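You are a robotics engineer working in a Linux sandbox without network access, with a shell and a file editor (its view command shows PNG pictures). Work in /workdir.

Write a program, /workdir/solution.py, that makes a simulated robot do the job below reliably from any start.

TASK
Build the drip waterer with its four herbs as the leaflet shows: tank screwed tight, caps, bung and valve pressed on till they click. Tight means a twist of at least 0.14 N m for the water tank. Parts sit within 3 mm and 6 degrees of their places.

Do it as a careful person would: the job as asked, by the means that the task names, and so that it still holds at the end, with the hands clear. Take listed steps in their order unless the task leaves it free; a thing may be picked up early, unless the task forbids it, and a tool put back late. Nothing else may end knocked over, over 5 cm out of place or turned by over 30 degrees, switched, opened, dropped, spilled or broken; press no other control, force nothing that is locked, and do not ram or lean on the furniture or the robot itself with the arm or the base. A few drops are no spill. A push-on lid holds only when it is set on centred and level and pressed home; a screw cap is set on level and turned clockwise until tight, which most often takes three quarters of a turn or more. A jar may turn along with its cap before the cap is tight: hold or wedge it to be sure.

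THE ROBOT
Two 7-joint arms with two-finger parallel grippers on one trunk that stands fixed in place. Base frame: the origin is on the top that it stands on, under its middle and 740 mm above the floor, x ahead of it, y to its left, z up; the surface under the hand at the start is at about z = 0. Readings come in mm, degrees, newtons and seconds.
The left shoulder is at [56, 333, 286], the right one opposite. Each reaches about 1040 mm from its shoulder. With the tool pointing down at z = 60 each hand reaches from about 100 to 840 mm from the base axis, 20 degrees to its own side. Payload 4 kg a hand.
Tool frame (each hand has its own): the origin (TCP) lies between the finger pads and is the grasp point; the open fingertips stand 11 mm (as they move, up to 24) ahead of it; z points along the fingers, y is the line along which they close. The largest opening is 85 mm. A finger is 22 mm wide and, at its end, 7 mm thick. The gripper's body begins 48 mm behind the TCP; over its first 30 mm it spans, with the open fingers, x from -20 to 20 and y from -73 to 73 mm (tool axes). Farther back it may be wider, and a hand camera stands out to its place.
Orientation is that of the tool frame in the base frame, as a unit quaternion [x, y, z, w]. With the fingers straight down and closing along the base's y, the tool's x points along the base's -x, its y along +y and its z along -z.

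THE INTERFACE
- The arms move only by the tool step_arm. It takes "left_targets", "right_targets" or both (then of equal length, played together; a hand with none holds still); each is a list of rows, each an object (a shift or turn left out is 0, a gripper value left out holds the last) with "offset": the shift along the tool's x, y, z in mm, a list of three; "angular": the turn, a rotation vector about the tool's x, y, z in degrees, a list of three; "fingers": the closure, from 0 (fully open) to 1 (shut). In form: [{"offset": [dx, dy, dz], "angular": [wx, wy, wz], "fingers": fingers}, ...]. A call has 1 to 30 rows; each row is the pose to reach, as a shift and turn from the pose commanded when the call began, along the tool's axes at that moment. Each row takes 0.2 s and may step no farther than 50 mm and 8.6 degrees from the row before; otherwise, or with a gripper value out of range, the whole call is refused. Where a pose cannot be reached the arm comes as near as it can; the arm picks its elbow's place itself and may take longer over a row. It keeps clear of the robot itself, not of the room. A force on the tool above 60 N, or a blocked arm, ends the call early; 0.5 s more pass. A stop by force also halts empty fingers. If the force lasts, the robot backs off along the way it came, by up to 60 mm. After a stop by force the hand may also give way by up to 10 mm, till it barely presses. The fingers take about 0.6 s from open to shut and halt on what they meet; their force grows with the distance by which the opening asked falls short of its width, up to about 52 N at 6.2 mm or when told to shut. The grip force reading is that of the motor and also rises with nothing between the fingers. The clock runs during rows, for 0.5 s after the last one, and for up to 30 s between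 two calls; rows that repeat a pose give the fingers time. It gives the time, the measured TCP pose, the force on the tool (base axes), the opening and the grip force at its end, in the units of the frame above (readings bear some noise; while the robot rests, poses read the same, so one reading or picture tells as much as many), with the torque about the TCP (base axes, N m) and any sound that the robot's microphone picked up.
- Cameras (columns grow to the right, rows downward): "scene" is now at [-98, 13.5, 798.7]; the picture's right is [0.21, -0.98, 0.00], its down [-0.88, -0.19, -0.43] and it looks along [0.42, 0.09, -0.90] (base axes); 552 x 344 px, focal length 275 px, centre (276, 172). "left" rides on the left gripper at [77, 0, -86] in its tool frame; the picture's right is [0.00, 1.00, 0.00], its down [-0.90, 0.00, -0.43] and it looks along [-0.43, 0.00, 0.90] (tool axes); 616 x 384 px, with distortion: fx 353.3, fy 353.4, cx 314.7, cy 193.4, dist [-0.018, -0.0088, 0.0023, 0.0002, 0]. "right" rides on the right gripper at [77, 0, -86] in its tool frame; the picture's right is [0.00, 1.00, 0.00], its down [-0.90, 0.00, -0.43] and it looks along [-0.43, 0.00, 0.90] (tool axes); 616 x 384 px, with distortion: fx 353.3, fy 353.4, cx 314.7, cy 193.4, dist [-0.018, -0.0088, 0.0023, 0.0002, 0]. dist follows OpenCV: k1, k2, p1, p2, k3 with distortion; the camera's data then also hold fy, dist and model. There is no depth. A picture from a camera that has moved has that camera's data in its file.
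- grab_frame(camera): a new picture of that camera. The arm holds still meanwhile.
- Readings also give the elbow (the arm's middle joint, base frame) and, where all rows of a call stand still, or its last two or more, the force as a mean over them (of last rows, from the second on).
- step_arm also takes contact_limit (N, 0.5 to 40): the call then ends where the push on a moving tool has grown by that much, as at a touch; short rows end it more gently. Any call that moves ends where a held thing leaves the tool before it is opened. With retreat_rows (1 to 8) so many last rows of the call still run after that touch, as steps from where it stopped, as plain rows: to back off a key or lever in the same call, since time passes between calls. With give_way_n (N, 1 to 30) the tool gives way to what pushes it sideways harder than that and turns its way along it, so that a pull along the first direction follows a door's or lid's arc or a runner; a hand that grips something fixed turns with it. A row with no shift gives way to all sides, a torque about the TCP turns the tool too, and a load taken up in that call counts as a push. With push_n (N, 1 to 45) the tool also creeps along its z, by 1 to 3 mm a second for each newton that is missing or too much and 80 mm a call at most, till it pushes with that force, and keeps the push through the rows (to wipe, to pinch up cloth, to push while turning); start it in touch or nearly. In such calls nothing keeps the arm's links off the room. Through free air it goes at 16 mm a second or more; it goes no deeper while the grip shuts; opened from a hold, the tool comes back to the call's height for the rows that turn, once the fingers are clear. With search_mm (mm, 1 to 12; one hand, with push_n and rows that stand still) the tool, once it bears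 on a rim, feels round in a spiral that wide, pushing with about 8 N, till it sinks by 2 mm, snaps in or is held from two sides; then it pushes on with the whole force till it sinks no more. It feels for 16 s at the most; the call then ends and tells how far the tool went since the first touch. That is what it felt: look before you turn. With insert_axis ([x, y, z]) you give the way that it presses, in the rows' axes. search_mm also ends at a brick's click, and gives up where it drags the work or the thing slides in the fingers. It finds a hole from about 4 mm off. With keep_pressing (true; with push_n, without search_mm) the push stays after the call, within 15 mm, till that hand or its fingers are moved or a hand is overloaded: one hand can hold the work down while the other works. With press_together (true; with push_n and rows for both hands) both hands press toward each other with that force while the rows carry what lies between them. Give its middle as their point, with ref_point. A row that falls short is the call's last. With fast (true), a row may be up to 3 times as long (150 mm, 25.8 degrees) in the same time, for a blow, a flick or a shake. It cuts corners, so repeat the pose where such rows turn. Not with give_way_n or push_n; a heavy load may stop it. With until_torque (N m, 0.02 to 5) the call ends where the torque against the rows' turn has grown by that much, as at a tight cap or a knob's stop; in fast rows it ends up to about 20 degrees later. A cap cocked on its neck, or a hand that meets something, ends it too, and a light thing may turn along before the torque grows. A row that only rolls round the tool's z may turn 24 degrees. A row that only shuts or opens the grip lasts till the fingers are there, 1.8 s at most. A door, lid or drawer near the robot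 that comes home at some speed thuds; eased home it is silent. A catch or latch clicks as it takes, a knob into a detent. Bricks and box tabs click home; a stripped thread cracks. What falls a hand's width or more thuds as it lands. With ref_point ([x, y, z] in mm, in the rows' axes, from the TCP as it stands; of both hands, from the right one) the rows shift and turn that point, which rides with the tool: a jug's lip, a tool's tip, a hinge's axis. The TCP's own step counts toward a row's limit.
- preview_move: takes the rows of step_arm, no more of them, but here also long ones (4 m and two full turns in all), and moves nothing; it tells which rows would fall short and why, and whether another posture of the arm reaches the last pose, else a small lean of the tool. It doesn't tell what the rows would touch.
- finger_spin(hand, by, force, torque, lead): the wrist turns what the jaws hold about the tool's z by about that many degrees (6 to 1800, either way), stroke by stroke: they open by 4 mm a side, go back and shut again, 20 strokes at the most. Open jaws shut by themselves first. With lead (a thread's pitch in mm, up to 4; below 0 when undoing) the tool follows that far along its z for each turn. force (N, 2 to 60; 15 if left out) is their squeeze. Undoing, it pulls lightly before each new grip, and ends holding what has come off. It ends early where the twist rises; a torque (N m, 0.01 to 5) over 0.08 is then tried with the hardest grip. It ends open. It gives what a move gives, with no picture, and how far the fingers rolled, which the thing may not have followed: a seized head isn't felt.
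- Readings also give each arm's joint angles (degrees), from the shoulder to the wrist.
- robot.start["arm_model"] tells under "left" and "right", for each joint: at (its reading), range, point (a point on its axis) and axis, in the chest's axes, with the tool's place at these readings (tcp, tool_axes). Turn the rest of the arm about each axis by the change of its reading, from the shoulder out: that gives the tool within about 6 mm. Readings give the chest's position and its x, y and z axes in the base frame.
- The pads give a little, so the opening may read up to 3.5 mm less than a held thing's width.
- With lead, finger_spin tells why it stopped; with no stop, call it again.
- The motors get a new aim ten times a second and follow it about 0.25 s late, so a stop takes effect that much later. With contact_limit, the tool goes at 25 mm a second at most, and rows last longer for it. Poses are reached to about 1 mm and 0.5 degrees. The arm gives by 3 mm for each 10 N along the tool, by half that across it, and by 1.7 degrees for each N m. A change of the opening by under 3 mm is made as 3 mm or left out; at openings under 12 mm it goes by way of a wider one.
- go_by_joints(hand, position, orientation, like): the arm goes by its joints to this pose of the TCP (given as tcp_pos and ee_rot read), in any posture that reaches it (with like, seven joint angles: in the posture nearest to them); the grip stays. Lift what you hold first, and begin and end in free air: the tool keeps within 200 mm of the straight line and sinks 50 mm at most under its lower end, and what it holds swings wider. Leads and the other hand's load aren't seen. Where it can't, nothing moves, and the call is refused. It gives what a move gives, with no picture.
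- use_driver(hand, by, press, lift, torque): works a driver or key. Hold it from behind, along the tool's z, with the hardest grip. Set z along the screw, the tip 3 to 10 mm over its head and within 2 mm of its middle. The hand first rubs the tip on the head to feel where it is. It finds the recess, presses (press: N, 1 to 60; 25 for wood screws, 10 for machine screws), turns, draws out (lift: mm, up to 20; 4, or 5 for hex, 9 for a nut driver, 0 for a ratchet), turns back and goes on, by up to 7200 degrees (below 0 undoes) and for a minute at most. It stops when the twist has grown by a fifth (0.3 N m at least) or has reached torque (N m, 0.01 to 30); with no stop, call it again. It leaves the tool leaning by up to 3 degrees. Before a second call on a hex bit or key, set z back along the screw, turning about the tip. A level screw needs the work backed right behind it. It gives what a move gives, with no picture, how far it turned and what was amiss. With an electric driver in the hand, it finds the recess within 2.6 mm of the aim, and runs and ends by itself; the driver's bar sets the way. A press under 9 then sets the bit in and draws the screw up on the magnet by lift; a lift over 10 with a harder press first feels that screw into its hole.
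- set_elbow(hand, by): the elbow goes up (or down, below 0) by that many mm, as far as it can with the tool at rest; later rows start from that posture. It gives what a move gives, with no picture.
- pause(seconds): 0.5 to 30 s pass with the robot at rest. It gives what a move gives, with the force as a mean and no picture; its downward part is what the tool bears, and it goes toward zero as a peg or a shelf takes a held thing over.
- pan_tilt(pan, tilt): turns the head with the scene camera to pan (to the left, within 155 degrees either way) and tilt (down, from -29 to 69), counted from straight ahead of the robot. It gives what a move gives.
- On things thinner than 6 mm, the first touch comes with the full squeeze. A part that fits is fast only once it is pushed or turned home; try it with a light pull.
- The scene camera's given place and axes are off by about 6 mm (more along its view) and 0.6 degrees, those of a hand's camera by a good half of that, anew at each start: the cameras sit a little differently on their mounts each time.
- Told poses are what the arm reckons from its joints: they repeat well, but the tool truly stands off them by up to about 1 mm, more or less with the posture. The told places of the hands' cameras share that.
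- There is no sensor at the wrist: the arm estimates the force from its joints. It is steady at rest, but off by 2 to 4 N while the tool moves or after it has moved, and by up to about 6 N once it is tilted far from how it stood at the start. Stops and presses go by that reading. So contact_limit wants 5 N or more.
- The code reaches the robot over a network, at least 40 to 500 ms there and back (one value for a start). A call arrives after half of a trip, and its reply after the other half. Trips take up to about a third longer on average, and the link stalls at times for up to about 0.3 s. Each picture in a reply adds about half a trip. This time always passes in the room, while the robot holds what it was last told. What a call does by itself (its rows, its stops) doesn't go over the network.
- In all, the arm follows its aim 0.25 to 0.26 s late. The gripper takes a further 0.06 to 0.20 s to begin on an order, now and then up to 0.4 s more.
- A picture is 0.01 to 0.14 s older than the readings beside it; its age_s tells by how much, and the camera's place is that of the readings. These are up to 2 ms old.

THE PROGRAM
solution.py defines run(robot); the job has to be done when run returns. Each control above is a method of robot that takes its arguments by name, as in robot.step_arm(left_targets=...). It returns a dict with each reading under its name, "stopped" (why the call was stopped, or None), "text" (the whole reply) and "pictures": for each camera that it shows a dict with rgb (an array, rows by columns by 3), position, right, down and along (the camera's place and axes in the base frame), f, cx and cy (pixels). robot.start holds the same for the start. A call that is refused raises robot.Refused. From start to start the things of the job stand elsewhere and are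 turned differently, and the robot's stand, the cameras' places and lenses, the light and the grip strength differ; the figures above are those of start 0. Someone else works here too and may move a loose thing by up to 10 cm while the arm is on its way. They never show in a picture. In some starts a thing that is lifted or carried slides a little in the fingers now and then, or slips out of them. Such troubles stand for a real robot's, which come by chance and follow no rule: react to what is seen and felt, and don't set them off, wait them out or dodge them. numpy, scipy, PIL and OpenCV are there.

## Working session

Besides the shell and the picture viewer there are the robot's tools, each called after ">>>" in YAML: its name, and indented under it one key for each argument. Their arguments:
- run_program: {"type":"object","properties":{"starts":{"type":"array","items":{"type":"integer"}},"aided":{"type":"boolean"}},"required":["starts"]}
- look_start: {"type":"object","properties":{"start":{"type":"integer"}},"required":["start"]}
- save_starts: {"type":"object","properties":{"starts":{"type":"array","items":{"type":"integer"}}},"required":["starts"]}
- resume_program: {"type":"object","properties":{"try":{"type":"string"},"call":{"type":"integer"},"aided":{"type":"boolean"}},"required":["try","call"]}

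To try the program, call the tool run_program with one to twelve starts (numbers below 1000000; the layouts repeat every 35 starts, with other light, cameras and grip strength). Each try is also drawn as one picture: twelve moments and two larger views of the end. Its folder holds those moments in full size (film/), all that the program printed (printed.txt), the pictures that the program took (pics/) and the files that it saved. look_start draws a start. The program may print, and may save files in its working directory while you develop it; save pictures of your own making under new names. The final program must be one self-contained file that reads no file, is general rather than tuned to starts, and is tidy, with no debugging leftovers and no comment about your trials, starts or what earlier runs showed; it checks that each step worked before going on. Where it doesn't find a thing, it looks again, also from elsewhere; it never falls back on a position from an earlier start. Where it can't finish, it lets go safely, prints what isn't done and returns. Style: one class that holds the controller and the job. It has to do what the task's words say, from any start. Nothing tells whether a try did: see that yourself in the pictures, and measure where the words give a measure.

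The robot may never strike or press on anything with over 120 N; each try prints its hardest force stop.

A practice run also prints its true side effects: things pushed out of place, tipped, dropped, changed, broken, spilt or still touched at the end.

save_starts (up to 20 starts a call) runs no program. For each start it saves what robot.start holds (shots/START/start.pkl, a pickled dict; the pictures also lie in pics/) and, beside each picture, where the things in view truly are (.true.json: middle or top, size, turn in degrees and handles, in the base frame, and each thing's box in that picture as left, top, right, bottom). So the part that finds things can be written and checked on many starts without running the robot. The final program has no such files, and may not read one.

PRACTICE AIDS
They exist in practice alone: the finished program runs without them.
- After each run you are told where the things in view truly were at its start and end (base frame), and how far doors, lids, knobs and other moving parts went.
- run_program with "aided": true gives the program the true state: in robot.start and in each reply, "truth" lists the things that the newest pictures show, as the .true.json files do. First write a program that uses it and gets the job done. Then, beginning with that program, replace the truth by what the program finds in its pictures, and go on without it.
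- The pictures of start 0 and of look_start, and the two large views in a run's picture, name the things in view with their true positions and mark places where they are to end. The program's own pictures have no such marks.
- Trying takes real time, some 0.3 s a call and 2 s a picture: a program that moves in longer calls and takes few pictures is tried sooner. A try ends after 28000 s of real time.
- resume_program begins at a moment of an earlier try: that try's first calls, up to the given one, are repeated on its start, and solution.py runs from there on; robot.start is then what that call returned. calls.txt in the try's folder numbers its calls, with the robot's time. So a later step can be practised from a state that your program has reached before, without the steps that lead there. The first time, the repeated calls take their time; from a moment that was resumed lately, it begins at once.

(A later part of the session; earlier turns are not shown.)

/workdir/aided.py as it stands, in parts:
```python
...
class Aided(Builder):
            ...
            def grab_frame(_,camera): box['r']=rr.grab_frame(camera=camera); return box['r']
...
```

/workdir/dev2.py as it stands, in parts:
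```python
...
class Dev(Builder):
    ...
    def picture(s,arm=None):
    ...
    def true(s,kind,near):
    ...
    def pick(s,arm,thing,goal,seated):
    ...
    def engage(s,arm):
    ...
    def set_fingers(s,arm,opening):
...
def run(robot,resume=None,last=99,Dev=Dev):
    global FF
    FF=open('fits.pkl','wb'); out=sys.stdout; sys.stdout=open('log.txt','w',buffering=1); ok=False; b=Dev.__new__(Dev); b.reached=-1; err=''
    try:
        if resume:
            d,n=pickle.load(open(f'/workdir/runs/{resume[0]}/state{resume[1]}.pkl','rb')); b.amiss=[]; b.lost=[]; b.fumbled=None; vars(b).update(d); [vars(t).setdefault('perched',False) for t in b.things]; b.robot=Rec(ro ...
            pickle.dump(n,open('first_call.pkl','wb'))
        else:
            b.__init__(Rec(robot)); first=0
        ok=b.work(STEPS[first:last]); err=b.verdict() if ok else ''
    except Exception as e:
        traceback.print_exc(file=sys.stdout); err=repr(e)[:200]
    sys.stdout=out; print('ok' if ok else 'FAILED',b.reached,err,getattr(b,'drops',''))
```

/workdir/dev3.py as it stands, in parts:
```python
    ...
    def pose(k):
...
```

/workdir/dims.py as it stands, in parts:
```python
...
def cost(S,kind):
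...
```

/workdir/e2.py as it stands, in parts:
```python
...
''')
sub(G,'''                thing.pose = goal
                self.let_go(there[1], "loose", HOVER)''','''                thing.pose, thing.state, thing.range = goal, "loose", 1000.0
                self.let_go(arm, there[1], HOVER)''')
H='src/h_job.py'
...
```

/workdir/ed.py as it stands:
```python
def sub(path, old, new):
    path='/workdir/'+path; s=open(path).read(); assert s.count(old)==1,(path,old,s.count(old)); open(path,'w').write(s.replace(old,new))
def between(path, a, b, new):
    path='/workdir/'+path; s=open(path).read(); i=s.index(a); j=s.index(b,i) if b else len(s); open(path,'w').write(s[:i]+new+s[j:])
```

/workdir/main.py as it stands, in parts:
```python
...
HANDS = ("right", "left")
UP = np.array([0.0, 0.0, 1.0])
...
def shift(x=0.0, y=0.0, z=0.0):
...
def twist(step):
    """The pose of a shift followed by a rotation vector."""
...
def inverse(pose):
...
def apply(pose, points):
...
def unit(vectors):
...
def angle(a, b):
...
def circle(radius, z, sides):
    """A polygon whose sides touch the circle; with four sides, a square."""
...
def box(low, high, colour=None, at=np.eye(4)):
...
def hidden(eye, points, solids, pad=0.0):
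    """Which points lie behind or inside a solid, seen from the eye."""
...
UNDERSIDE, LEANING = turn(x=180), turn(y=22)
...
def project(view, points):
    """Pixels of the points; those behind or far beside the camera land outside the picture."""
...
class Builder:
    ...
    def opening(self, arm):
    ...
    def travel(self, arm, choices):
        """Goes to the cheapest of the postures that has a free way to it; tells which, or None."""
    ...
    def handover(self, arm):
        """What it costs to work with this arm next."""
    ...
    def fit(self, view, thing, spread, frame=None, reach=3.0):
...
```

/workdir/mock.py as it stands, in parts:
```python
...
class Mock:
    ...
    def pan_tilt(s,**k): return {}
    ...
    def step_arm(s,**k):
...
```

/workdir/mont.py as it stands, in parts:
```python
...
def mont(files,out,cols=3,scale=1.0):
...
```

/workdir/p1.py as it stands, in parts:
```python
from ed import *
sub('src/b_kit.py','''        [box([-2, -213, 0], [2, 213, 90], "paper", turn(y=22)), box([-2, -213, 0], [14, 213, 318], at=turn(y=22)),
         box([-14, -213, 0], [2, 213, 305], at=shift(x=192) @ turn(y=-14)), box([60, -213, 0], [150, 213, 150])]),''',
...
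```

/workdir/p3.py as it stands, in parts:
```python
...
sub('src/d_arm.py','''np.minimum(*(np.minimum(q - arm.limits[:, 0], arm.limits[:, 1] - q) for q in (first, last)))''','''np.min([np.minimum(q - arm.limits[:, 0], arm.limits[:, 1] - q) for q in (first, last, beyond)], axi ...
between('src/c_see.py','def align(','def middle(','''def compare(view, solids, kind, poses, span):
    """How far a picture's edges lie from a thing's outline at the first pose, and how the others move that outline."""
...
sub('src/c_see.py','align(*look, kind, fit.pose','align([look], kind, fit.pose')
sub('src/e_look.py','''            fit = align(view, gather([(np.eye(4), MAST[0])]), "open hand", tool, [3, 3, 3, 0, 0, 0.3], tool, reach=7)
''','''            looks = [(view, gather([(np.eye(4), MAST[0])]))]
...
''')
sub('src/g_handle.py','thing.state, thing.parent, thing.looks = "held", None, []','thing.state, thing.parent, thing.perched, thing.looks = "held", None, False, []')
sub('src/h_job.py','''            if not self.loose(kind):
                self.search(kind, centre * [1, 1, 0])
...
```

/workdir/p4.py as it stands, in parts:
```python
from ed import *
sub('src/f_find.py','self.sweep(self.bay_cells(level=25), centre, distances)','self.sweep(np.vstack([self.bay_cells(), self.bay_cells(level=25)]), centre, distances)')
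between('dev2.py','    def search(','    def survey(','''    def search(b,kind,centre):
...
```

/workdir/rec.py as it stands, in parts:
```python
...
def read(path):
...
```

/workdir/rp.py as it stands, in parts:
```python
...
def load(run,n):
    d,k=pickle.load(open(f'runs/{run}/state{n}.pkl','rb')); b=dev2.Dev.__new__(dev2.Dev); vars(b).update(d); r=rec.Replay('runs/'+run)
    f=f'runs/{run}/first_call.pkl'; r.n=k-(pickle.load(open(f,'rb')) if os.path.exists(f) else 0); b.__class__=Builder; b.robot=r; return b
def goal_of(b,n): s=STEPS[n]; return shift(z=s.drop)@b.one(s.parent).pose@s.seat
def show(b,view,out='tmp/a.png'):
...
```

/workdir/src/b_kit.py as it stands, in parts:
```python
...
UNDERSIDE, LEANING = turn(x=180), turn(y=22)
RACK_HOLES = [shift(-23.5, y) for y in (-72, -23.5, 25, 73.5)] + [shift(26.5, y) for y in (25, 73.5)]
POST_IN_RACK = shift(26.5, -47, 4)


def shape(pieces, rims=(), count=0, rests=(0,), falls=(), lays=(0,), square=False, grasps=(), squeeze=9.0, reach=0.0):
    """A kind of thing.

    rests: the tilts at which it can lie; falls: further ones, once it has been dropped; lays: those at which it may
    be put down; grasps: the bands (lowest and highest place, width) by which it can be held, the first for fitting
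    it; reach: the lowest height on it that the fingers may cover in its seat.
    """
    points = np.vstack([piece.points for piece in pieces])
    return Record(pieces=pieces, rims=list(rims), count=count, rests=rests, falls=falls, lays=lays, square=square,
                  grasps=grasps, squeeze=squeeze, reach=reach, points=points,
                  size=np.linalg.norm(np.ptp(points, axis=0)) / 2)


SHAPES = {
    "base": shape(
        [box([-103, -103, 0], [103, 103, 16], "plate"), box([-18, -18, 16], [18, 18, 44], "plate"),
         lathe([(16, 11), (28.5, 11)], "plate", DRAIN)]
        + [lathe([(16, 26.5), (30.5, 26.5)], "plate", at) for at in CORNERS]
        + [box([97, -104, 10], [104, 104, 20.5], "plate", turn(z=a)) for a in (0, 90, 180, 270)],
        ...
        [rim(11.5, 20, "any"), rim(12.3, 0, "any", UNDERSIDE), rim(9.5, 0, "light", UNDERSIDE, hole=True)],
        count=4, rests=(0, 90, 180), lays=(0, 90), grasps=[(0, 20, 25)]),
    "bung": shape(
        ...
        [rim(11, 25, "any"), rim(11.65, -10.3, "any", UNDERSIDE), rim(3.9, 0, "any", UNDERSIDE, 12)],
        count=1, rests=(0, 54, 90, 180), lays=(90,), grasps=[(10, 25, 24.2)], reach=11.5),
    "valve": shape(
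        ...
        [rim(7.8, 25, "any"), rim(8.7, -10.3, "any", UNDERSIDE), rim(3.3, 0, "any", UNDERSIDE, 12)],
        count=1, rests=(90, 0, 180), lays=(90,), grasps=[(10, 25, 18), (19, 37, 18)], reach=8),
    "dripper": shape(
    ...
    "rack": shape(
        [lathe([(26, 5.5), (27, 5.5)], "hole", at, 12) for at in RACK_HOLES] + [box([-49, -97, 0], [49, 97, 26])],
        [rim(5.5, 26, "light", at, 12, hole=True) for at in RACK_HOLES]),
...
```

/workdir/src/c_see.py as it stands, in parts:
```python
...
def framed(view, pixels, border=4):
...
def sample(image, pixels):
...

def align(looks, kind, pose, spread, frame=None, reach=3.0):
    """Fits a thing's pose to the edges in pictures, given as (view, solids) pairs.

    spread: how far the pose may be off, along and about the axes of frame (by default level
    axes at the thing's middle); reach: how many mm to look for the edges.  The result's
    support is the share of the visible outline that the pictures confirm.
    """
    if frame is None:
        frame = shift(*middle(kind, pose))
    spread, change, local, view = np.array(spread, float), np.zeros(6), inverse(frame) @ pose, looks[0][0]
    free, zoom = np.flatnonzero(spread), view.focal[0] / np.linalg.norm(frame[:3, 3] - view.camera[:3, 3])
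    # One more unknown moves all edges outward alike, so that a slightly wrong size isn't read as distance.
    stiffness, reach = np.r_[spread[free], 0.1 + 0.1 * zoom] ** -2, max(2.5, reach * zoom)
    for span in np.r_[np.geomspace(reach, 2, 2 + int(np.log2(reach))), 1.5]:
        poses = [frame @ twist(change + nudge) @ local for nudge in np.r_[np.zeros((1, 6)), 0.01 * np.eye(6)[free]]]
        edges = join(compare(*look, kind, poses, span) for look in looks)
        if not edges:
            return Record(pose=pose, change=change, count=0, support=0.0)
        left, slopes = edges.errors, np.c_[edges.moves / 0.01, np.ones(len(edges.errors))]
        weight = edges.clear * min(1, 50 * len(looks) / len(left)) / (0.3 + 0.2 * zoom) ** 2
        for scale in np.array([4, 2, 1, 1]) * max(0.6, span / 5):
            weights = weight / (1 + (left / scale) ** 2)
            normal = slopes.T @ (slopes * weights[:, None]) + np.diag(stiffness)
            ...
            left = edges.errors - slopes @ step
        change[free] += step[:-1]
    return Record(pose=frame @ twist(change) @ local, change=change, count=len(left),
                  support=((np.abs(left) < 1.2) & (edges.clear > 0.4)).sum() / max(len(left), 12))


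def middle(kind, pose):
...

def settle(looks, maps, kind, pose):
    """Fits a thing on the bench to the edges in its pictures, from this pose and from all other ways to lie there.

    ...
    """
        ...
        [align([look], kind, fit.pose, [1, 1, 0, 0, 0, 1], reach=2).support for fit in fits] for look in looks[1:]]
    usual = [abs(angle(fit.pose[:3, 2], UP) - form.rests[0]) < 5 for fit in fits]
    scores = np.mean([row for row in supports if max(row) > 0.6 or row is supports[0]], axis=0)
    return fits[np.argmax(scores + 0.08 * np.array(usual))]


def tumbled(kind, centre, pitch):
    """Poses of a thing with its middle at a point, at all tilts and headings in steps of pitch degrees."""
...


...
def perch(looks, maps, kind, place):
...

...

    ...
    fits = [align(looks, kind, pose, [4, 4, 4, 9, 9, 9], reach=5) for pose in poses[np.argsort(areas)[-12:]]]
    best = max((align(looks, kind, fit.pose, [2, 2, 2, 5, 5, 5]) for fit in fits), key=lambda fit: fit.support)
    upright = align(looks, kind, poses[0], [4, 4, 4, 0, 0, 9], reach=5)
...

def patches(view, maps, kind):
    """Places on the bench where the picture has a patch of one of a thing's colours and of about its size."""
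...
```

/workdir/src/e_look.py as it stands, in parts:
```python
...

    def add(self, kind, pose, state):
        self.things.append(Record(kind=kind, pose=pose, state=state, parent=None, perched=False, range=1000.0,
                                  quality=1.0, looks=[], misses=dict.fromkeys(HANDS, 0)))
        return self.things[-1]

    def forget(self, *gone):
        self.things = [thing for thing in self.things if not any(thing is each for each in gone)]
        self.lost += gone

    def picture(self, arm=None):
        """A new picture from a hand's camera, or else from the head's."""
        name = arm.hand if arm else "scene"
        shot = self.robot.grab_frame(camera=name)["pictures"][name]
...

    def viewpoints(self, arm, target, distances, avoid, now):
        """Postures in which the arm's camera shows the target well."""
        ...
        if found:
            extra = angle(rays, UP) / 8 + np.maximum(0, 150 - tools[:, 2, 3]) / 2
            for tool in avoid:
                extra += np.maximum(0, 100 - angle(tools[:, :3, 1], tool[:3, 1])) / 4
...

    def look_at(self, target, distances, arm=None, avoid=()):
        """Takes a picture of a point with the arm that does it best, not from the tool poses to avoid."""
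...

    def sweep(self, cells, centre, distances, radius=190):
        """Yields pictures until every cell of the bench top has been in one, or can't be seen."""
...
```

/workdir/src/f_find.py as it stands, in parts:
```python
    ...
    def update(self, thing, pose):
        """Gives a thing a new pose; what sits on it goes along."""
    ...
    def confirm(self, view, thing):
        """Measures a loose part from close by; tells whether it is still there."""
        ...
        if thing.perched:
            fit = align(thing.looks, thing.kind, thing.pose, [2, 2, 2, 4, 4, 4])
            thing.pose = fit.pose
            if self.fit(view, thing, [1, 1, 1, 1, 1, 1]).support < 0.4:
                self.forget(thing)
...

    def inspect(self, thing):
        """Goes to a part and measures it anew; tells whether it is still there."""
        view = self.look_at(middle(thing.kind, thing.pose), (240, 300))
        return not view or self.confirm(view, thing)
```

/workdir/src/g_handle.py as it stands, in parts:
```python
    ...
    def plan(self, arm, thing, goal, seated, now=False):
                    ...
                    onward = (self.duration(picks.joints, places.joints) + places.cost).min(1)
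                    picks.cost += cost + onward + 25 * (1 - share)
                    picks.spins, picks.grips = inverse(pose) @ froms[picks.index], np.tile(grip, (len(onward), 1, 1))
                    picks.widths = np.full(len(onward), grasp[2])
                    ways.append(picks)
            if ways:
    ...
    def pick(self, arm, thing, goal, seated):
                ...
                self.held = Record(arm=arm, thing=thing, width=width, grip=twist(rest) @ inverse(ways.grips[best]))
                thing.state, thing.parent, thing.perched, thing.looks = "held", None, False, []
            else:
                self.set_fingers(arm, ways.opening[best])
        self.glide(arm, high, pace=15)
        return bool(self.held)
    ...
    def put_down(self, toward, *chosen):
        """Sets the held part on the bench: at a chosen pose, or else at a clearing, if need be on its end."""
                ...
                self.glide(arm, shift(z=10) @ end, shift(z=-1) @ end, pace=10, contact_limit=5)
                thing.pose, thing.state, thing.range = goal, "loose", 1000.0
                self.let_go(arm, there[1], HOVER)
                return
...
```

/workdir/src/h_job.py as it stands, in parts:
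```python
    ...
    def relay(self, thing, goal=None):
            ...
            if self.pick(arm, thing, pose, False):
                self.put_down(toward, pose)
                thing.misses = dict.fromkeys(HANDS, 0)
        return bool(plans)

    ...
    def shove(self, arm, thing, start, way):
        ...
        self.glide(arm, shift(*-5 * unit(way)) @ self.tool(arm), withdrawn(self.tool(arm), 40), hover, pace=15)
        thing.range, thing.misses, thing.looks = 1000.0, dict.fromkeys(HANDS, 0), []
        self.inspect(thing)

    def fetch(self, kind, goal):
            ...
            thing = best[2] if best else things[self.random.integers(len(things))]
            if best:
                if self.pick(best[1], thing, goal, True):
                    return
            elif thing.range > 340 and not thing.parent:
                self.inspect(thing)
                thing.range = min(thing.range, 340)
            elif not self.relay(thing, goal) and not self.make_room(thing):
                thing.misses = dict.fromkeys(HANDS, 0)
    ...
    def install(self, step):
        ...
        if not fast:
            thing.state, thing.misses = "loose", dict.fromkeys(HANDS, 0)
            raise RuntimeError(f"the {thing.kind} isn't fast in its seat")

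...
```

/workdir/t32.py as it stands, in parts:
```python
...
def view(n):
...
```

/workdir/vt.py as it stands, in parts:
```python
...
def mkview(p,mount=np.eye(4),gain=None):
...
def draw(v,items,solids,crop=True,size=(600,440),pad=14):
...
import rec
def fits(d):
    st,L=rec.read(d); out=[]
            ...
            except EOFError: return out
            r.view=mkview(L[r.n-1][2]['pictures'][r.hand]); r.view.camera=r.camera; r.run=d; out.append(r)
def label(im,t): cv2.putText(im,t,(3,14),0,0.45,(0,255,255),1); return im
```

```bash
cd /workdir && export OMP_NUM_THREADS=1 && cat > t91.py <<'E'
from rp import *
import glob
rows=[]
for path in sum([sorted(glob.glob('runs/'+a)) for a in sys.argv[1:]],[]):
    if not os.path.exists(path+'/log.pkl'): continue
    st,L=rec.read(path)
    for j,(name,a,rep) in enumerate(L):
        if name=='step_arm' and a.get('contact_limit') in (8,5) and not isinstance(rep,str):
            h='left' if 'left_targets' in a else 'right'; T=shift(*rep[h+'_tcp_pos']); T[:3,:3]=Rotation.from_quat(rep[h+'_ee_rot']).as_matrix()
            z=apply(T,np.array([[96,21,-77],[96,-21,-77.]]))[:,2].min()
            if z<14 or (rep['stopped'] and a['contact_limit']==8): rows.append((round(z,1),path[5:],j+1,a['contact_limit'],bool(rep['stopped']),round(angle(T[:3,2],-UP)),round(T[2,3],1)))
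for r in sorted(rows): print(r)
E
python3 t91.py '03[5-9]*' '04*' | head -40
```

```text
(np.float64(1.4), '038_start95', 443, 5, True, 75, np.float64(74.2))
(np.float64(2.6), '038_start93', 480, 5, True, 75, np.float64(75.5))
(np.float64(12.8), '035_start13', 461, 8, False, 45, np.float64(26.3))
(np.float64(13.8), '043_start65', 70, 8, False, 45, np.float64(27.0))
(np.float64(13.9), '038_start86', 580, 8, False, 45, np.float64(27.2))
(np.float64(13.9), '038_start93', 430, 8, False, 45, np.float64(27.4))
(np.float64(13.9), '043_start93', 78, 8, False, 45, np.float64(26.9))
(np.float64(92.5), '036_start18', 322, 8, True, 23, np.float64(59.4))
(np.float64(92.7), '036_start18', 239, 8, True, 23, np.float64(59.8))
(np.float64(93.3), '036_start18', 233, 8, True, 23, np.float64(59.9))
(np.float64(93.3), '036_start18', 302, 8, True, 23, np.float64(59.9))
(np.float64(93.3), '036_start18', 316, 8, True, 23, np.float64(60.2))
(np.float64(93.6), '036_start18', 245, 8, True, 23, np.float64(60.0))
(np.float64(93.8), '036_start18', 271, 8, True, 23, np.float64(60.4))
(np.float64(93.8), '036_start18', 283, 8, True, 23, np.float64(60.5))
(np.float64(94.4), '036_start18', 265, 8, True, 23, np.float64(61.1))
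(np.float64(94.6), '036_start18', 277, 8, True, 23, np.float64(60.4))
(np.float64(119.5), '035_start13', 331, 8, True, 4, np.float64(49.5))
(np.float64(125.3), '037_start2', 115, 8, True, 0, np.float64(48.6))
(np.float64(139.9), '038_start81', 99, 8, True, 1, np.float64(63.2))
(np.float64(160.0), '038_start68', 532, 8, True, 45, np.float64(50.7))
(np.float64(160.6), '038_start68', 539, 8, True, 45, np.float64(51.3))
```

```bash
cd /workdir && export OMP_NUM_THREADS=1 && python3 - <<'E'
from rp import *
import json
for n,hand in [(87,'right'),(107,'right'),(128,'left'),(136,'left'),(171,'right'),(189,'right')]:
    p=json.load(open(f'runs/040_start102/pics/{n:03d}_{hand}.json')); p['rgb']=np.zeros((384,616,3)); v=mkview(p); T=v.camera@inverse(CAMERA)
    E=T.copy(); E[:3,3]-=HOVER*unit(UP-T[:3,2])
    print(n,'hover',T[:3,3],'z',T[:3,2],'y',T[:3,1],'tilt',round(angle(T[:3,2],-UP)),'end',E[:3,3],'cam corner',apply(E,np.array([[96,21,-77],[96,-21,-77.]])))
E
```

```text
87 hover [356.3 -48.1 130.7] z [ 0. -0. -1.] y [-0.3  1.  -0. ] tilt 0 end [356.4 -48.2  35.7] cam corner [[258.1 -52.6 112.4]
 [268.9 -93.1 112.5]]
107 hover [354.4 -40.6 130.6] z [-0. -0. -1.] y [-0.  1. -0.] tilt 0 end [354.4 -40.7  35.6] cam corner [[258.5 -19.5 112.7]
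 [258.5 -61.5 112.8]]
128 hover [385.9   1.2 114.2] z [-0.4 -0.6 -0.7] y [ 0.9 -0.5  0. ] tilt 45 end [367.9 -30.3  26.4] cam corner [[447.2  65.1  13. ]
 [410.8  86.1  12.9]]
136 hover [385.8   0.9 114.5] z [-0.4 -0.6 -0.7] y [ 0.9 -0.5  0. ] tilt 45 end [367.7 -30.7  26.8] cam corner [[447.   64.8  13.3]
 [410.6  85.8  13.2]]
171 hover [386.4   2.1 115. ] z [-0.4 -0.6 -0.7] y [ 0.9 -0.5  0. ] tilt 45 end [368.3 -29.4  27.2] cam corner [[447.6  66.   13.9]
 [411.3  87.   13.8]]
189 hover [368.  -86.1 130.8] z [-0. -0. -1.] y [ 0.  1. -0.] tilt 0 end [368.  -86.3  35.8] cam corner [[ 272.1  -64.7  112.8]
 [ 272.  -106.7  113. ]]
```

```bash
cd /workdir && cat > solution.py <<'E'
import numpy as np
from scipy.spatial.transform import Rotation as R
def run(robot):
    s=robot.start; Q=R.from_quat(s['left_ee_rot']).as_matrix(); p=np.array(s['left_tcp_pos']); print(p,s['left_wrist_force'],s['left_moment'],s['left_opening'])
    d=-(np.array([0,0,1.])-Q[:,2]); d/=np.linalg.norm(d)
    for k in range(7):
        r=robot.step_arm(left_targets=[{'offset':list(d@Q*(8 if k<2 else 2.5))}]*3); F=np.array(r['left_wrist_force']); M=np.array(r['left_moment'])
        print(r['left_tcp_pos'],F,M,'lever in tool',(np.cross(F,M)/(F@F)*1000@Q).round(),'F tool',(F@Q).round(1))
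        if np.linalg.norm(F)>14: break
    robot.pan_tilt(pan=5,tilt=55); robot.grab_frame(camera='scene')
E
```

```text
(no output)
```

>>> resume_program:
  try: "040_start102"
  call: 104

```text
start 102: the program ran to its end; ended at 238 s after 9 calls; force stops 0; side effects: none; picture: runs/044_start102/film.png
truly, at the start (base frame, mm): waterer base middle [203.0, 76.0, 22.0], turned 85.0 degrees; square post middle [462.0, -205.0, 79.0], turned -90.0 degrees; pipe cross middle [319.0, 277.0, 21.0], turned 2.0 degrees; potted herb middle [382.0, 76.0, 42.0], turned -27.0 degrees; dripper middle [345.0, -338.0, 6.0], turned -137.0 degrees; potted herb middle [45.0, -177.0, 42.0], turned -97.0 degrees; dripper middle [219.0, -99.0, 6.0], turned -94.0 degrees; potted herb middle [295.0, -102.0, 42.0], turned 5.0 degrees; dripper middle [460.0, 27.0, 6.0], turned -142.0 degrees; potted herb middle [249.0, -228.0, 42.0], turned 91.0 degrees; dripper middle [463.0, -36.0, 6.0], turned 90.0 degrees; tank strainer middle [453.0, 262.0, 16.0], turned -78.0 degrees; tank lid middle [388.0, 456.0, 15.0], turned -37.0 degrees; dripper cap middle [125.0, -255.0, 10.0], turned 62.0 degrees; dripper cap middle [305.0, -242.0, 10.0], turned -91.0 degrees; dripper cap middle [366.0, -241.0, 10.0], turned -88.0 degrees
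truly, at the end (base frame, mm): waterer base middle [203.0, 76.0, 22.0], turned 85.0 degrees; square post middle [462.0, -205.0, 79.0], turned -90.0 degrees; pipe cross middle [319.0, 277.0, 21.0], turned 2.0 degrees; potted herb middle [382.0, 76.0, 42.0], turned -27.0 degrees; dripper middle [345.0, -338.0, 6.0], turned -137.0 degrees; potted herb middle [45.0, -177.0, 42.0], turned -97.0 degrees; dripper middle [219.0, -99.0, 6.0], turned -94.0 degrees; potted herb middle [295.0, -102.0, 42.0], turned 5.0 degrees; potted herb middle [249.0, -228.0, 42.0], turned 91.0 degrees; tank strainer middle [453.0, 262.0, 16.0], turned -78.0 degrees; tank lid middle [388.0, 456.0, 15.0], turned -37.0 degrees; dripper cap middle [125.0, -255.0, 10.0], turned 62.0 degrees; dripper cap middle [305.0, -242.0, 10.0], turned -91.0 degrees; dripper cap middle [366.0, -241.0, 10.0], turned -88.0 degrees; dripper cap middle [180.0, -225.0, 10.0], turned -42.0 degrees; water tank middle [243.0, 424.0, 30.0], turned 124.0 degrees
[382.   -3.9  96.6] [1.3, 3.1, 2.6] [-0.09, -0.05, -0.11] 39.6
[380.6, -6.0, 89.2] [0.2 0.7 1.8] [ 0.11 -0.11 -0.15] lever in tool [ 64.  -9. -27.] F tool [-0.8 -0.2 -1.8]
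[378.9, -9.2, 81.6] [2.2 0.5 1.5] [ 0.04  0.07 -0.37] lever in tool [ 46. -94. -72.] F tool [ 0.   1.7 -2.1]
[378.4, -10.5, 79.4] [0.5 2.3 0.9] [-0.09  0.18 -0.1 ] lever in tool [-58. -51.  -8.] F tool [ 0.9 -0.7 -2.2]
[377.6, -10.5, 76.9] [0.1 2.4 2.3] [ 0.14 -0.02  0.03] lever in tool [43. -5.  0.] F tool [-0.1 -1.1 -3.1]
[377.6, -11.5, 74.6] [0.1 1.6 3. ] [ 0.19 -0.12 -0.06] lever in tool [ 58.  -5. -19.] F tool [-1.1 -0.7 -3.1]
[376.7, -11.9, 72.6] [1.7 2.5 1.1] [-0.12  0.05 -0.15] lever in tool [-34. -42. -19.] F tool [ 1.4  0.2 -2.9]
[376.2, -13.4, 70.3] [1.6 1.9 1.2] [-0.11  0.08 -0.21] lever in tool [-38. -70. -25.] F tool [ 0.9  0.4 -2.6]
```

```bash
cd /workdir && sed -i 's/for k in range(7)/for k in range(14)/; s/(8 if k<2 else 2.5)/(25 if k<2 else 2.5)/' solution.py
```

```text
(no output)
```

>>> resume_program:
  try: "040_start102"
  call: 104

```text
start 102: the program ran to its end; ended at 245 s after 14 calls; force stops 0; side effects: none; picture: runs/045_start102/film.png
truly, at the start (base frame, mm): waterer base middle [203.0, 76.0, 22.0], turned 85.0 degrees; square post middle [462.0, -205.0, 79.0], turned -90.0 degrees; pipe cross middle [319.0, 277.0, 21.0], turned 2.0 degrees; potted herb middle [382.0, 76.0, 42.0], turned -27.0 degrees; dripper middle [345.0, -338.0, 6.0], turned -137.0 degrees; potted herb middle [45.0, -177.0, 42.0], turned -97.0 degrees; dripper middle [219.0, -99.0, 6.0], turned -94.0 degrees; potted herb middle [295.0, -102.0, 42.0], turned 5.0 degrees; dripper middle [460.0, 27.0, 6.0], turned -142.0 degrees; potted herb middle [249.0, -228.0, 42.0], turned 91.0 degrees; dripper middle [463.0, -36.0, 6.0], turned 90.0 degrees; tank strainer middle [453.0, 262.0, 16.0], turned -78.0 degrees; tank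 lid middle [388.0, 456.0, 15.0], turned -37.0 degrees; dripper cap middle [125.0, -255.0, 10.0], turned 62.0 degrees; dripper cap middle [305.0, -242.0, 10.0], turned -91.0 degrees; dripper cap middle [366.0, -241.0, 10.0], turned -88.0 degrees
truly, at the end (base frame, mm): waterer base middle [203.0, 76.0, 22.0], turned 85.0 degrees; square post middle [462.0, -205.0, 79.0], turned -90.0 degrees; pipe cross middle [319.0, 277.0, 21.0], turned 2.0 degrees; potted herb middle [382.0, 76.0, 42.0], turned -27.0 degrees; dripper middle [345.0, -338.0, 6.0], turned -137.0 degrees; potted herb middle [45.0, -177.0, 42.0], turned -97.0 degrees; dripper middle [219.0, -99.0, 6.0], turned -94.0 degrees; potted herb middle [295.0, -102.0, 42.0], turned 5.0 degrees; potted herb middle [249.0, -228.0, 42.0], turned 91.0 degrees; dripper middle [463.0, -36.0, 6.0], turned 90.0 degrees; tank strainer middle [453.0, 262.0, 16.0], turned -78.0 degrees; tank lid middle [388.0, 456.0, 15.0], turned -37.0 degrees; dripper cap middle [125.0, -255.0, 10.0], turned 62.0 degrees; dripper cap middle [305.0, -242.0, 10.0], turned -91.0 degrees; dripper cap middle [366.0, -241.0, 10.0], turned -88.0 degrees; dripper cap middle [180.0, -225.0, 10.0], turned -42.0 degrees
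[382.   -3.9  96.6] [1.3, 3.1, 2.6] [-0.09, -0.05, -0.11] 39.6
[377.3, -12.0, 72.9] [0.3 1.1 2.6] [ 0.24 -0.1  -0.13] lever in tool [ 81. -29. -30.] F tool [-1.1 -0.3 -2.6]
[372.4, -20.0, 50.3] [2.2 0.3 1.5] [ 0.08  0.14 -0.39] lever in tool [  39. -107.  -95.] F tool [-0.1  1.8 -2. ]
[371.8, -21.3, 48.2] [0.9 0.9 1.2] [ 0.1   0.22 -0.13] lever in tool [ -22. -147.  -29.] F tool [ 0.   0.3 -1.7]
[371.7, -21.6, 45.4] [0.2 2.6 3.1] [ 0.13 -0.05  0.09] lever in tool [38.  9. -8.] F tool [-0.5 -1.1 -3.9]
[370.7, -23.0, 43.4] [-0.8  2.3  4. ] [ 0.13 -0.25  0.13] lever in tool [ 42.  37. -35.] F tool [-1.7 -1.8 -4. ]
[370.2, -23.5, 40.9] [1.1 3.1 1.6] [-0.06 -0.03 -0.04] lever in tool [-12.  -3.  -4.] F tool [ 1.2 -0.6 -3.4]
[370.3, -24.2, 38.8] [1.7 3.6 1.5] [-0.27  0.12 -0.11] lever in tool [-65. -21. -27.] F tool [ 1.7 -0.3 -3.9]
[369.8, -25.5, 36.2] [0.9 2.9 1.2] [-0.23  0.04  0.03] lever in tool [-63.  17. -30.] F tool [ 1.2 -0.7 -2.9]
[368.8, -26.0, 33.8] [0.2 1.2 1.5] [ 0.07 -0.04 -0.13] lever in tool [ 30. -40.   5.] F tool [-0.3 -0.4 -1.9]
[369.0, -26.0, 33.4] [0.1 3.9 6.4] [ 0.08 -0.1  -0.06] lever in tool [12.  2. -4.] F tool [-2.1 -1.9 -7. ]
[369.8, -26.2, 33.2] [ 0.9  6.3 10.7] [-0.18 -0.15  0.06] lever in tool [-8. 17. -1.] F tool [ -3.4  -2.4 -11.7]
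[371.1, -27.4, 33.1] [ 2.3  6.8 14.7] [-0.07 -0.27  0.06] lever in tool [ 4. 16. -3.] F tool [ -5.4  -1.4 -15.4]
```

```bash
cd /workdir && export OMP_NUM_THREADS=1 && python3 - <<'E'
from rp import *
import json,glob
names={}
for f in glob.glob('shots/*/pics/*.true.json')[:200]:
    T=json.load(open(f)); T=T['things'] if isinstance(T,dict) else T
    for t in T: names.setdefault(t['name'],t)
print({k:v.get('size') for k,v in names.items()})
b=load('041_start102',0); rack=b.one('rack'); print(rack.pose[:3,3],rack.pose[:2,0])
ims=[]
for n,hand in [(82,'right'),(107,'right'),(128,'left'),(185,'right')]:
    p=json.load(open(f'runs/040_start102/pics/{n:03d}_{hand}.json')); p['rgb']=cv2.imread(f'runs/040_start102/pics/{n:03d}_{hand}.png')[...,::-1]; v=mkview(p)
    im=np.ascontiguousarray(np.uint8(255*(p['rgb'][...,::-1]/255.)**0.7))
    P=SHAPES['rack'].pieces[-1].points; u=project(v,apply(rack.pose,P))
    for i in range(8):
        for j in range(i):
            if (P[i]!=P[j]).sum()==1: cv2.line(im,tuple(u[i].astype(int).tolist()),tuple(u[j].astype(int).tolist()),(255,255,0),1)
    ims.append(im)
mont(ims,'tmp/a.png',2)
E
```

```text
{'waterer base': [210.0, 210.0, 44.0], 'square post': [20.0, 20.0, 150.0], 'pipe cross': [140.0, 138.0, 42.0], 'potted herb': [50.0, 50.0, 83.0], 'dripper': [15.0, 15.0, 52.0], 'tank strainer': [59.0, 59.0, 31.0], 'tank lid': [59.0, 59.0, 30.0], 'dripper cap': [25.0, 25.0, 20.0], 'water tank': [59.0, 59.0, 100.0], 'air valve': [18.0, 18.0, 25.0], 'drain bung': [24.0, 24.0, 25.0]}
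[ 436.2 -155.9    0. ] [1. 0.]
```

View /workdir/tmp/a.png

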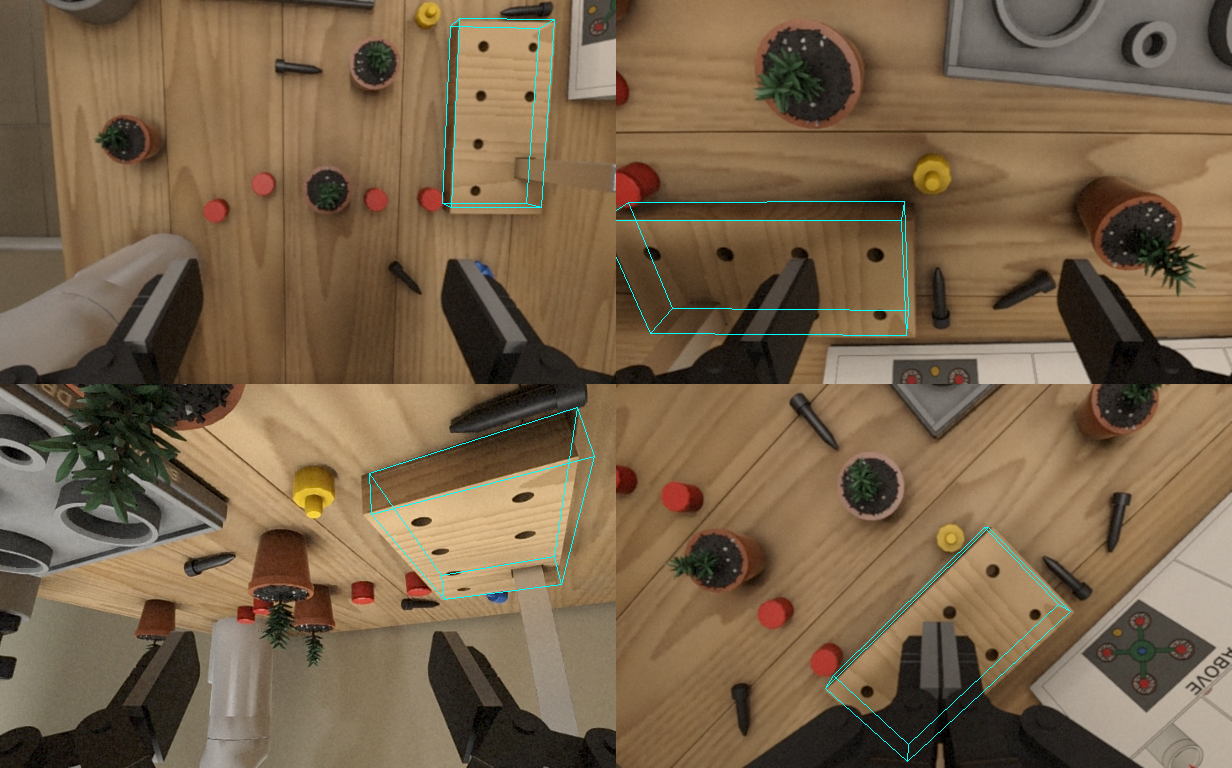

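```bash
cd /workdir && export OMP_NUM_THREADS=1 && python3 - <<'E'
from ed import *
sub('src/b_kit.py','''RACK_HOLES = [shift(-23.5, y) for y in (-72, -23.5, 25, 73.5)] + [shift(26.5, y) for y in (25, 73.5)]
POST_IN_RACK = shift(26.5, -47, 4)''','''RACK_HOLES = [shift(-25, y) for y in (-75, -25, 25, 75)] + [shift(25, y) for y in (25, 75)]
POST_IN_RACK = shift(25, -50, 4)''')
sub('src/b_kit.py','[box([-49, -97, 0], [49, 97, 26])]','[box([-53, -103, 0], [53, 103, 26])]')
sub('src/b_kit.py','''def shape(pieces, rims=(), count=0, rests=(0,), falls=(), lays=(0,), square=False, grasps=(), squeeze=9.0, reach=0.0):
    """A kind of thing.

    rests: the tilts''','''def shape(pieces, rims=(), plain=0.0, count=0, rests=(0,), falls=(), lays=(0,), square=False, grasps=(), squeeze=9.0,
          reach=0.0):
    """A kind of thing.

    plain: the radius of a featureless top, by which it is told from the underside;
    rests: the tilts''')
sub('src/b_kit.py','''    return Record(pieces=pieces, rims=list(rims), count=count, rests=rests, falls=falls, lays=lays, square=square,
                  grasps=grasps, squeeze=squeeze, reach=reach, points=points,''','''    return Record(pieces=pieces, rims=list(rims), plain=plain, count=count, rests=rests, falls=falls, lays=lays,
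                  square=square, grasps=grasps, squeeze=squeeze, reach=reach, points=points,''')
sub('src/b_kit.py','count=4, rests=(0, 90, 180), lays=(0, 90)','plain=11.5, count=4, rests=(0, 90, 180), lays=(0, 90)')
sub('src/b_kit.py','count=1, rests=(0, 54, 90, 180)','plain=11, count=1, rests=(0, 54, 90, 180)')
sub('src/b_kit.py','count=1, rests=(90, 0, 180)','plain=7.8, count=1, rests=(90, 0, 180)')
sub('src/c_see.py','''def align(looks,''','''def mottling(view, solids, kind, pose):
    """How uneven (0 to 1) a picture is where a thing's plain top should show."""
    form, eye = SHAPES[kind], view.camera[:3, 3]
    face = np.vstack([circle(share * form.plain, form.points[:, 2].max(), 12) for share in np.linspace(0.15, 0.75, 5)])
    face = face[framed(view, project(view, apply(pose, face))) & ~hidden(eye, apply(pose, face), solids, pad=1.5)]
    if not form.plain or len(face) < 30 or angle(pose[:3, 2], eye - pose[:3, 3]) > 65:
        return 0.0
    light = sample(view.logs, project(view, apply(pose, face))[None])[0].mean(1)
    return np.clip(np.std(light - face @ np.linalg.lstsq(face, light, rcond=None)[0]) / 0.08 - 0.8, 0, 1)


def align(looks,''')
sub('src/c_see.py','''    return Record(pose=frame @ twist(change) @ local, change=change, count=len(left),
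                  support=((np.abs(left) < 1.2) & (edges.clear > 0.4)).sum() / max(len(left), 12))''','''    pose, support = frame @ twist(change) @ local, ((np.abs(left) < 1.2) & (edges.clear > 0.4)).sum() / max(len(left), 12)
    support *= 1 - 0.5 * max(mottling(*look, kind, pose) for look in looks)
    return Record(pose=pose, change=change, count=len(left), support=support)''')
E
python3 build.py; cat > t92.py <<'E'
from rp import *
import glob,collections
R=collections.defaultdict(list); ims=[]
for path in sorted(glob.glob('runs/038*'))+sorted(glob.glob('runs/037*')):
    for f in fits(path):
        if f.kind in('cap','bung','valve') and f.fit.support>0.5 and (f.who!='fit_held' or f.spread[0]<1):
            m=mottling(f.view,f.solids,f.kind,f.fit.pose); R[f.who,f.kind].append(m)
            if m>0.2: ims.append(label(draw(f.view,[(f.kind,f.fit.pose)],f.solids,size=(200,160)),f'{path[-2:]} {f.n} {m:.2f}'))
for k,v in R.items(): print(k,len(v),np.sort(v)[-5:].round(2))
if ims: mont(ims[:28],'tmp/a.png',7)
E
python3 t92.py
```

```text
bash: 12909 Killed                     python3 t92.py
```

```bash
cd /workdir && export OMP_NUM_THREADS=1 && python3 - <<'E'
from ed import *
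sub('vt.py','def fits(d):','def fits(d,keep=lambda r:True):')
sub('vt.py','            r.view=mkview(','            if not keep(r): continue\n            r.view=mkview(')
sub('t92.py',"for f in fits(path):","for f in fits(path,lambda f:f.kind in('cap','bung','valve') and (f.who!='fit_held' or f.spread[0]<1)):")
E
python3 t92.py
```

```text
('fit_held', 'bung') 12 [0.9 1.  1.  1.  1. ]
('sits', 'bung') 12 [0.  0.  0.  0.  0.1]
('fit_held', 'cap') 44 [1. 1. 1. 1. 1.]
('sits', 'cap') 43 [0.1 0.2 0.2 0.3 0.4]
('fit_held', 'valve') 16 [0. 0. 0. 0. 0.]
('sits', 'valve') 9 [0. 0. 0. 0. 0.]
```

View /workdir/tmp/a.png

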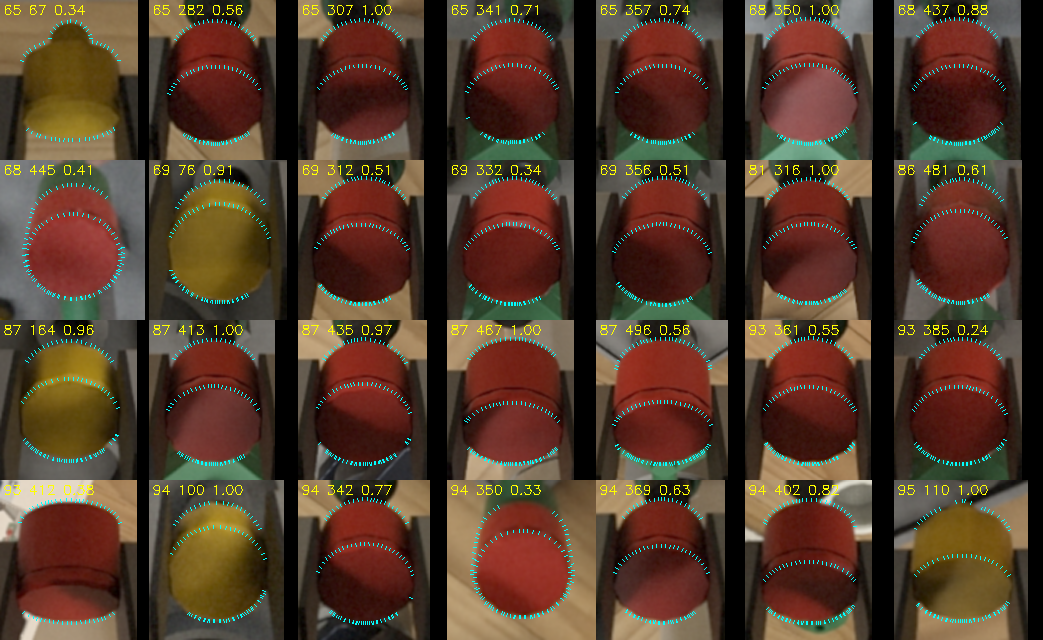

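```bash
cd /workdir && export OMP_NUM_THREADS=1 && python3 - <<'E'
from ed import *
sub('src/c_see.py','''    pose, support = frame @ twist(change) @ local, ((np.abs(left) < 1.2) & (edges.clear > 0.4)).sum() / max(len(left), 12)
    support *= 1 - 0.5 * max(mottling(*look, kind, pose) for look in looks)
    return Record(pose=pose, change=change, count=len(left), support=support)''','''    return Record(pose=frame @ twist(change) @ local, change=change, count=len(left),
                  support=((np.abs(left) < 1.2) & (edges.clear > 0.4)).sum() / max(len(left), 12))''')
s=open('src/c_see.py').read(); i=s.index('def mottling('); j=s.index('def align(looks,'); m=s[i:j]; s=s[:i]+s[j:]
m+='''def leaning(looks, kind, pose):
    """What speaks for a pose besides its outline: a usual tilt does, a mottled top doesn't."""
    usual = abs(angle(pose[:3, 2], UP) - SHAPES[kind].rests[0]) < 5
    return 0.08 * usual - 0.15 * max(mottling(*look, kind, pose) for look in looks)


'''
s=s.replace('def settle(',m.replace('def leaning','def favour')+'def settle('); open('src/c_see.py','w').write(s)
between('src/c_see.py','    usual = [abs(angle(fit.pose','def tumbled(','''    scores = np.mean([row for row in supports if max(row) > 0.6 or row is supports[0]], axis=0)
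    return fits[np.argmax(scores + [favour(looks, kind, fit.pose) for fit in fits])]


''')
between('src/c_see.py','    best = max((align(looks, kind, fit.pose, [2, 2, 2, 5, 5, 5])','def patches(','''    fits = [align(looks, kind, fit.pose, [2, 2, 2, 5, 5, 5]) for fit in fits]
    fits.append(align(looks, kind, poses[0], [4, 4, 4, 0, 0, 9], reach=5))
    return max(fits, key=lambda fit: fit.support + favour(looks, kind, fit.pose))


''')
sub('src/e_look.py','def viewpoints(self, arm, target, distances, avoid, now):','def viewpoints(self, arm, target, distances, avoid, along, now):')
sub('src/e_look.py','''            extra = angle(rays, UP) / 8 + np.maximum(0, 150 - tools[:, 2, 3]) / 2
''','''            slant = np.minimum(angle(rays, along), angle(rays, -along))
            extra = slant / 8 + np.maximum(0, slant - 55) + np.maximum(0, 150 - tools[:, 2, 3]) / 2
''')
between('src/e_look.py','    def look_at(','    def sweep(','''    def look_at(self, target, distances, avoid=(), along=UP):
        """Takes a picture of a point with the arm that does it best: along an axis, and not from the tools to avoid."""
        costs = [(self.viewpoints(arm, target, distances, avoid, along, False), arm) for arm in self.arms.values()]
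        costs = [(found.cost.min() + self.handover(arm), arm) for found, arm in costs if found]
        for _, arm in sorted(costs, key=lambda pair: pair[0]):
            self.engage(arm)
            found = self.viewpoints(arm, target, distances, avoid, along, True)
            if found and self.travel(arm, found) is not None:
                return self.picture(arm)
        return None

''')
sub('src/e_look.py','''perched=False, range=1000.0,
                                  quality=1.0, looks=[], misses=dict.fromkeys(HANDS, 0)))''','''perched=False, inspected=False,
                                  range=1000.0, quality=1.0, looks=[], bumps=[], misses=dict.fromkeys(HANDS, 0)))''')
between('src/f_find.py','    def inspect(',None,'''    def inspect(self, thing):
        """Goes to a part and measures it anew; a cap is seen end on, as its ends look alike from the side."""
        along = thing.pose[:3, 2] if thing.kind == "cap" else UP
        view, thing.inspected = self.look_at(middle(thing.kind, thing.pose), (240, 300), along=along), True
        if view:
            self.confirm(view, thing)
''')
sub('src/f_find.py','''            fit = align(thing.looks, thing.kind, thing.pose, [2, 2, 2, 4, 4, 4])
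            thing.pose = fit.pose
''','''            flipped = thing.pose @ shift(*2 * middle(thing.kind, np.eye(4))) @ UNDERSIDE
            fits = [align(thing.looks, thing.kind, pose, [2, 2, 2, 4, 4, 4]) for pose in (thing.pose, flipped)]
            thing.pose = max(fits, key=lambda fit: fit.support + favour(thing.looks, thing.kind, fit.pose)).pose
''')
sub('src/h_job.py','''            if best:
                if self.pick(best[1], thing, goal, True):
                    return
            elif thing.range > 340 and not thing.parent:
                self.inspect(thing)
                thing.range = min(thing.range, 340)
''','''            if (not best or (kind == "cap" and thing.pose[2, 2] < 0.9)) and not (thing.inspected or thing.parent):
                self.inspect(thing)
            elif best:
                if self.pick(best[1], thing, goal, True):
                    return
''')
sub('src/h_job.py','''        thing.range, thing.misses, thing.looks = 1000.0, dict.fromkeys(HANDS, 0), []
        self.inspect(thing)''','''        self.renew(thing)
        self.inspect(thing)''')
sub('src/h_job.py','''                self.put_down(toward, pose)
                thing.misses = dict.fromkeys(HANDS, 0)
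''','''                self.put_down(toward, pose)
''')
sub('src/h_job.py','''            thing.state, thing.misses = "loose", dict.fromkeys(HANDS, 0)
''','''            self.renew(thing)
''')
sub('src/h_job.py','''                thing.misses = dict.fromkeys(HANDS, 0)
                raise RuntimeError(f"the {kind} is out of reach")''','''                self.renew(thing)
                raise RuntimeError(f"the {kind} is out of reach")''')
sub('src/g_handle.py','''                thing.pose, thing.state, thing.range = goal, "loose", 1000.0
''','''                thing.pose = goal
                self.renew(thing)
''')
sub('src/g_handle.py','''thing.state, thing.parent, thing.perched, thing.looks = "held", None, False, []
            else:
                self.set_fingers(arm, ways.opening[best])
''','''thing.state, thing.parent, thing.perched, thing.bumps = "held", None, False, []
            else:
                self.set_fingers(arm, ways.opening[best])
        else:
            thing.bumps.append(end)
''')
sub('src/g_handle.py','''                    picks.cost += cost + onward + 25 * (1 - share)
''','''                    picks.cost += cost + onward + 25 * (1 - share)
                    for bump in thing.bumps:
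                        picks.cost += 40 * (angle((froms @ grip)[picks.index, :3, 0], bump[:3, 0]) < 20)
''')
between('src/e_look.py','    def add(','    def forget(','''    def add(self, kind, pose, state):
        self.things.append(Record(kind=kind, pose=pose, parent=None, perched=False, quality=1.0))
        self.renew(self.things[-1], state)
        return self.things[-1]

    @staticmethod
    def renew(thing, state="loose"):
        """Clears the record of the looks at a thing and of the failed tries to pick it up."""
        vars(thing).update(state=state, range=1000.0, looks=[], inspected=False, bumps=[],
                           misses=dict.fromkeys(HANDS, 0))

''')
sub('dev2.py',"[vars(t).setdefault('perched',False) for t in b.things]","[vars(t).setdefault(k,v) for t in b.things for k,v in dict(perched=False,inspected=False,bumps=[]).items()]")
sub('rp.py',"b.__class__=Builder;","b.__class__=Builder; b.lost=[]; b.fumbled=None; b.amiss=[]; [vars(t).setdefault(k,v) for t in b.things for k,v in dict(perched=False,inspected=False,bumps=[]).items()];")
E
grep -n "look_at(" src/*.py | cut -c1-170; python3 build.py; python3 t88.py | cut -c1-100
```

```text
src/e_look.py:88:    def look_at(self, target, distances, avoid=(), along=UP):
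src/e_look.py:104:            view = self.look_at(target, distances)
src/f_find.py:24:            view = self.look_at(guess[:3, 3], distances, avoid=tools)
src/f_find.py:41:        views = (self.look_at(end, (540, 620)) for end in apply(pose, grid([0], [-140, 140], [0])))
src/f_find.py:66:            view = self.look_at(base.pose[:3, 3] + 25 * UP, (280, 340), avoid=tools)
src/f_find.py:142:            view = self.look_at(place, (240, 300), avoid=tools) if len(looks) < 2 else None
src/f_find.py:234:        view, thing.inspected = self.look_at(middle(thing.kind, thing.pose), (240, 300), along=along), True
src/h_job.py:258:            view = self.look_at(middle(thing.kind, thing.pose), (220, 280), avoid=tools)
src/h_job.py:310:            view = self.look_at(base.pose[:3, 3] + 25 * UP, (320, 400, 480), avoid=tools)
039_start65_238 herb [0.76, 0.66, 0.71] sup 0.84 ang 38 [-0. -0.  2.] 0 0 2.7s
039_start65_291 herb [0.52, 0.54] sup 0.91 ang 38 [ 1.  1. -2.] 45 41 2.3s
039_start65_333 herb [0.57, 0.84] sup 0.89 ang 37 [-0.  0.  1.] 109 110 2.3s
039_start65_497 post [-0.11, -0.13] sup 0.41 ang 141 None 162 None 1.3s
039_start65_508 post [0.84, 0.25, 0.36] sup 0.78 ang 41 [ 1. -4. 14.] 92 90 1.8s
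039_start65_81 bung [0.73, 0.68, 0.77] sup 0.90 ang 40 [ 2.  0. -2.] 5 4 1.8s
039_start86_180 herb [0.81, 0.53] sup 0.88 ang 38 [0. 1. 1.] 0 0 2.8s
039_start86_218 herb [0.82, 0.58, 0.64] sup 0.95 ang 38 [-0.  1.  1.] 3 0 2.6s
039_start86_291 herb [0.59, 0.47] sup 0.94 ang 34 [ 0. -0.  1.] 93 90 2.3s
039_start86_429 dripper [0.14, 0.54, 0.29] sup 0.58 ang 36 None 23 None 1.5s
039_start86_451 dripper [0.72] [79.0, -417.0, 6.0]
039_start86_98 bung [0.96, 0.78] sup 0.91 ang 40 [-0.  0.  1.] 4 3 2.0s
039_start93_122 bung [0.9, 0.78] sup 0.99 ang 38 [-1.  0. -1.] 3 0 1.7s
039_start93_210 herb [0.53, 0.43] sup 0.89 ang 35 [-1. -1.  2.] 83 81 2.2s
039_start93_332 herb [0.63, 0.37, 0.47] sup 0.94 ang 35 [-0. -0.  0.] 83 81 2.3s
039_start93_402 herb [0.88, 0.51, 0.5] sup 0.90 ang 38 [-1. -1.  0.] 0 0 2.6s
039_start93_608 post [0.55, 0.35] sup 0.72 ang 41 [1. 2. 1.] 103 90 1.8s
039_start93_669 post [0.3, 0.21, 0.09] sup 0.92 ang 40 [ 0. -0. -0.] 103 77 1.8s
039_start93_697 post [0.29, 0.18, -0.01] sup 0.67 ang 36 [  2.  -2. -11.] 91 77 1.7s
039_start93_795 post [0.41, 0.23, 0.21] sup 0.96 ang 40 [-0. -0. -1.] 77 77 1.7s
039_start93_90 bung [0.91, 0.75, 0.51] sup 0.99 ang 39 [-0. -0. -1.] 5 0 1.7s
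```

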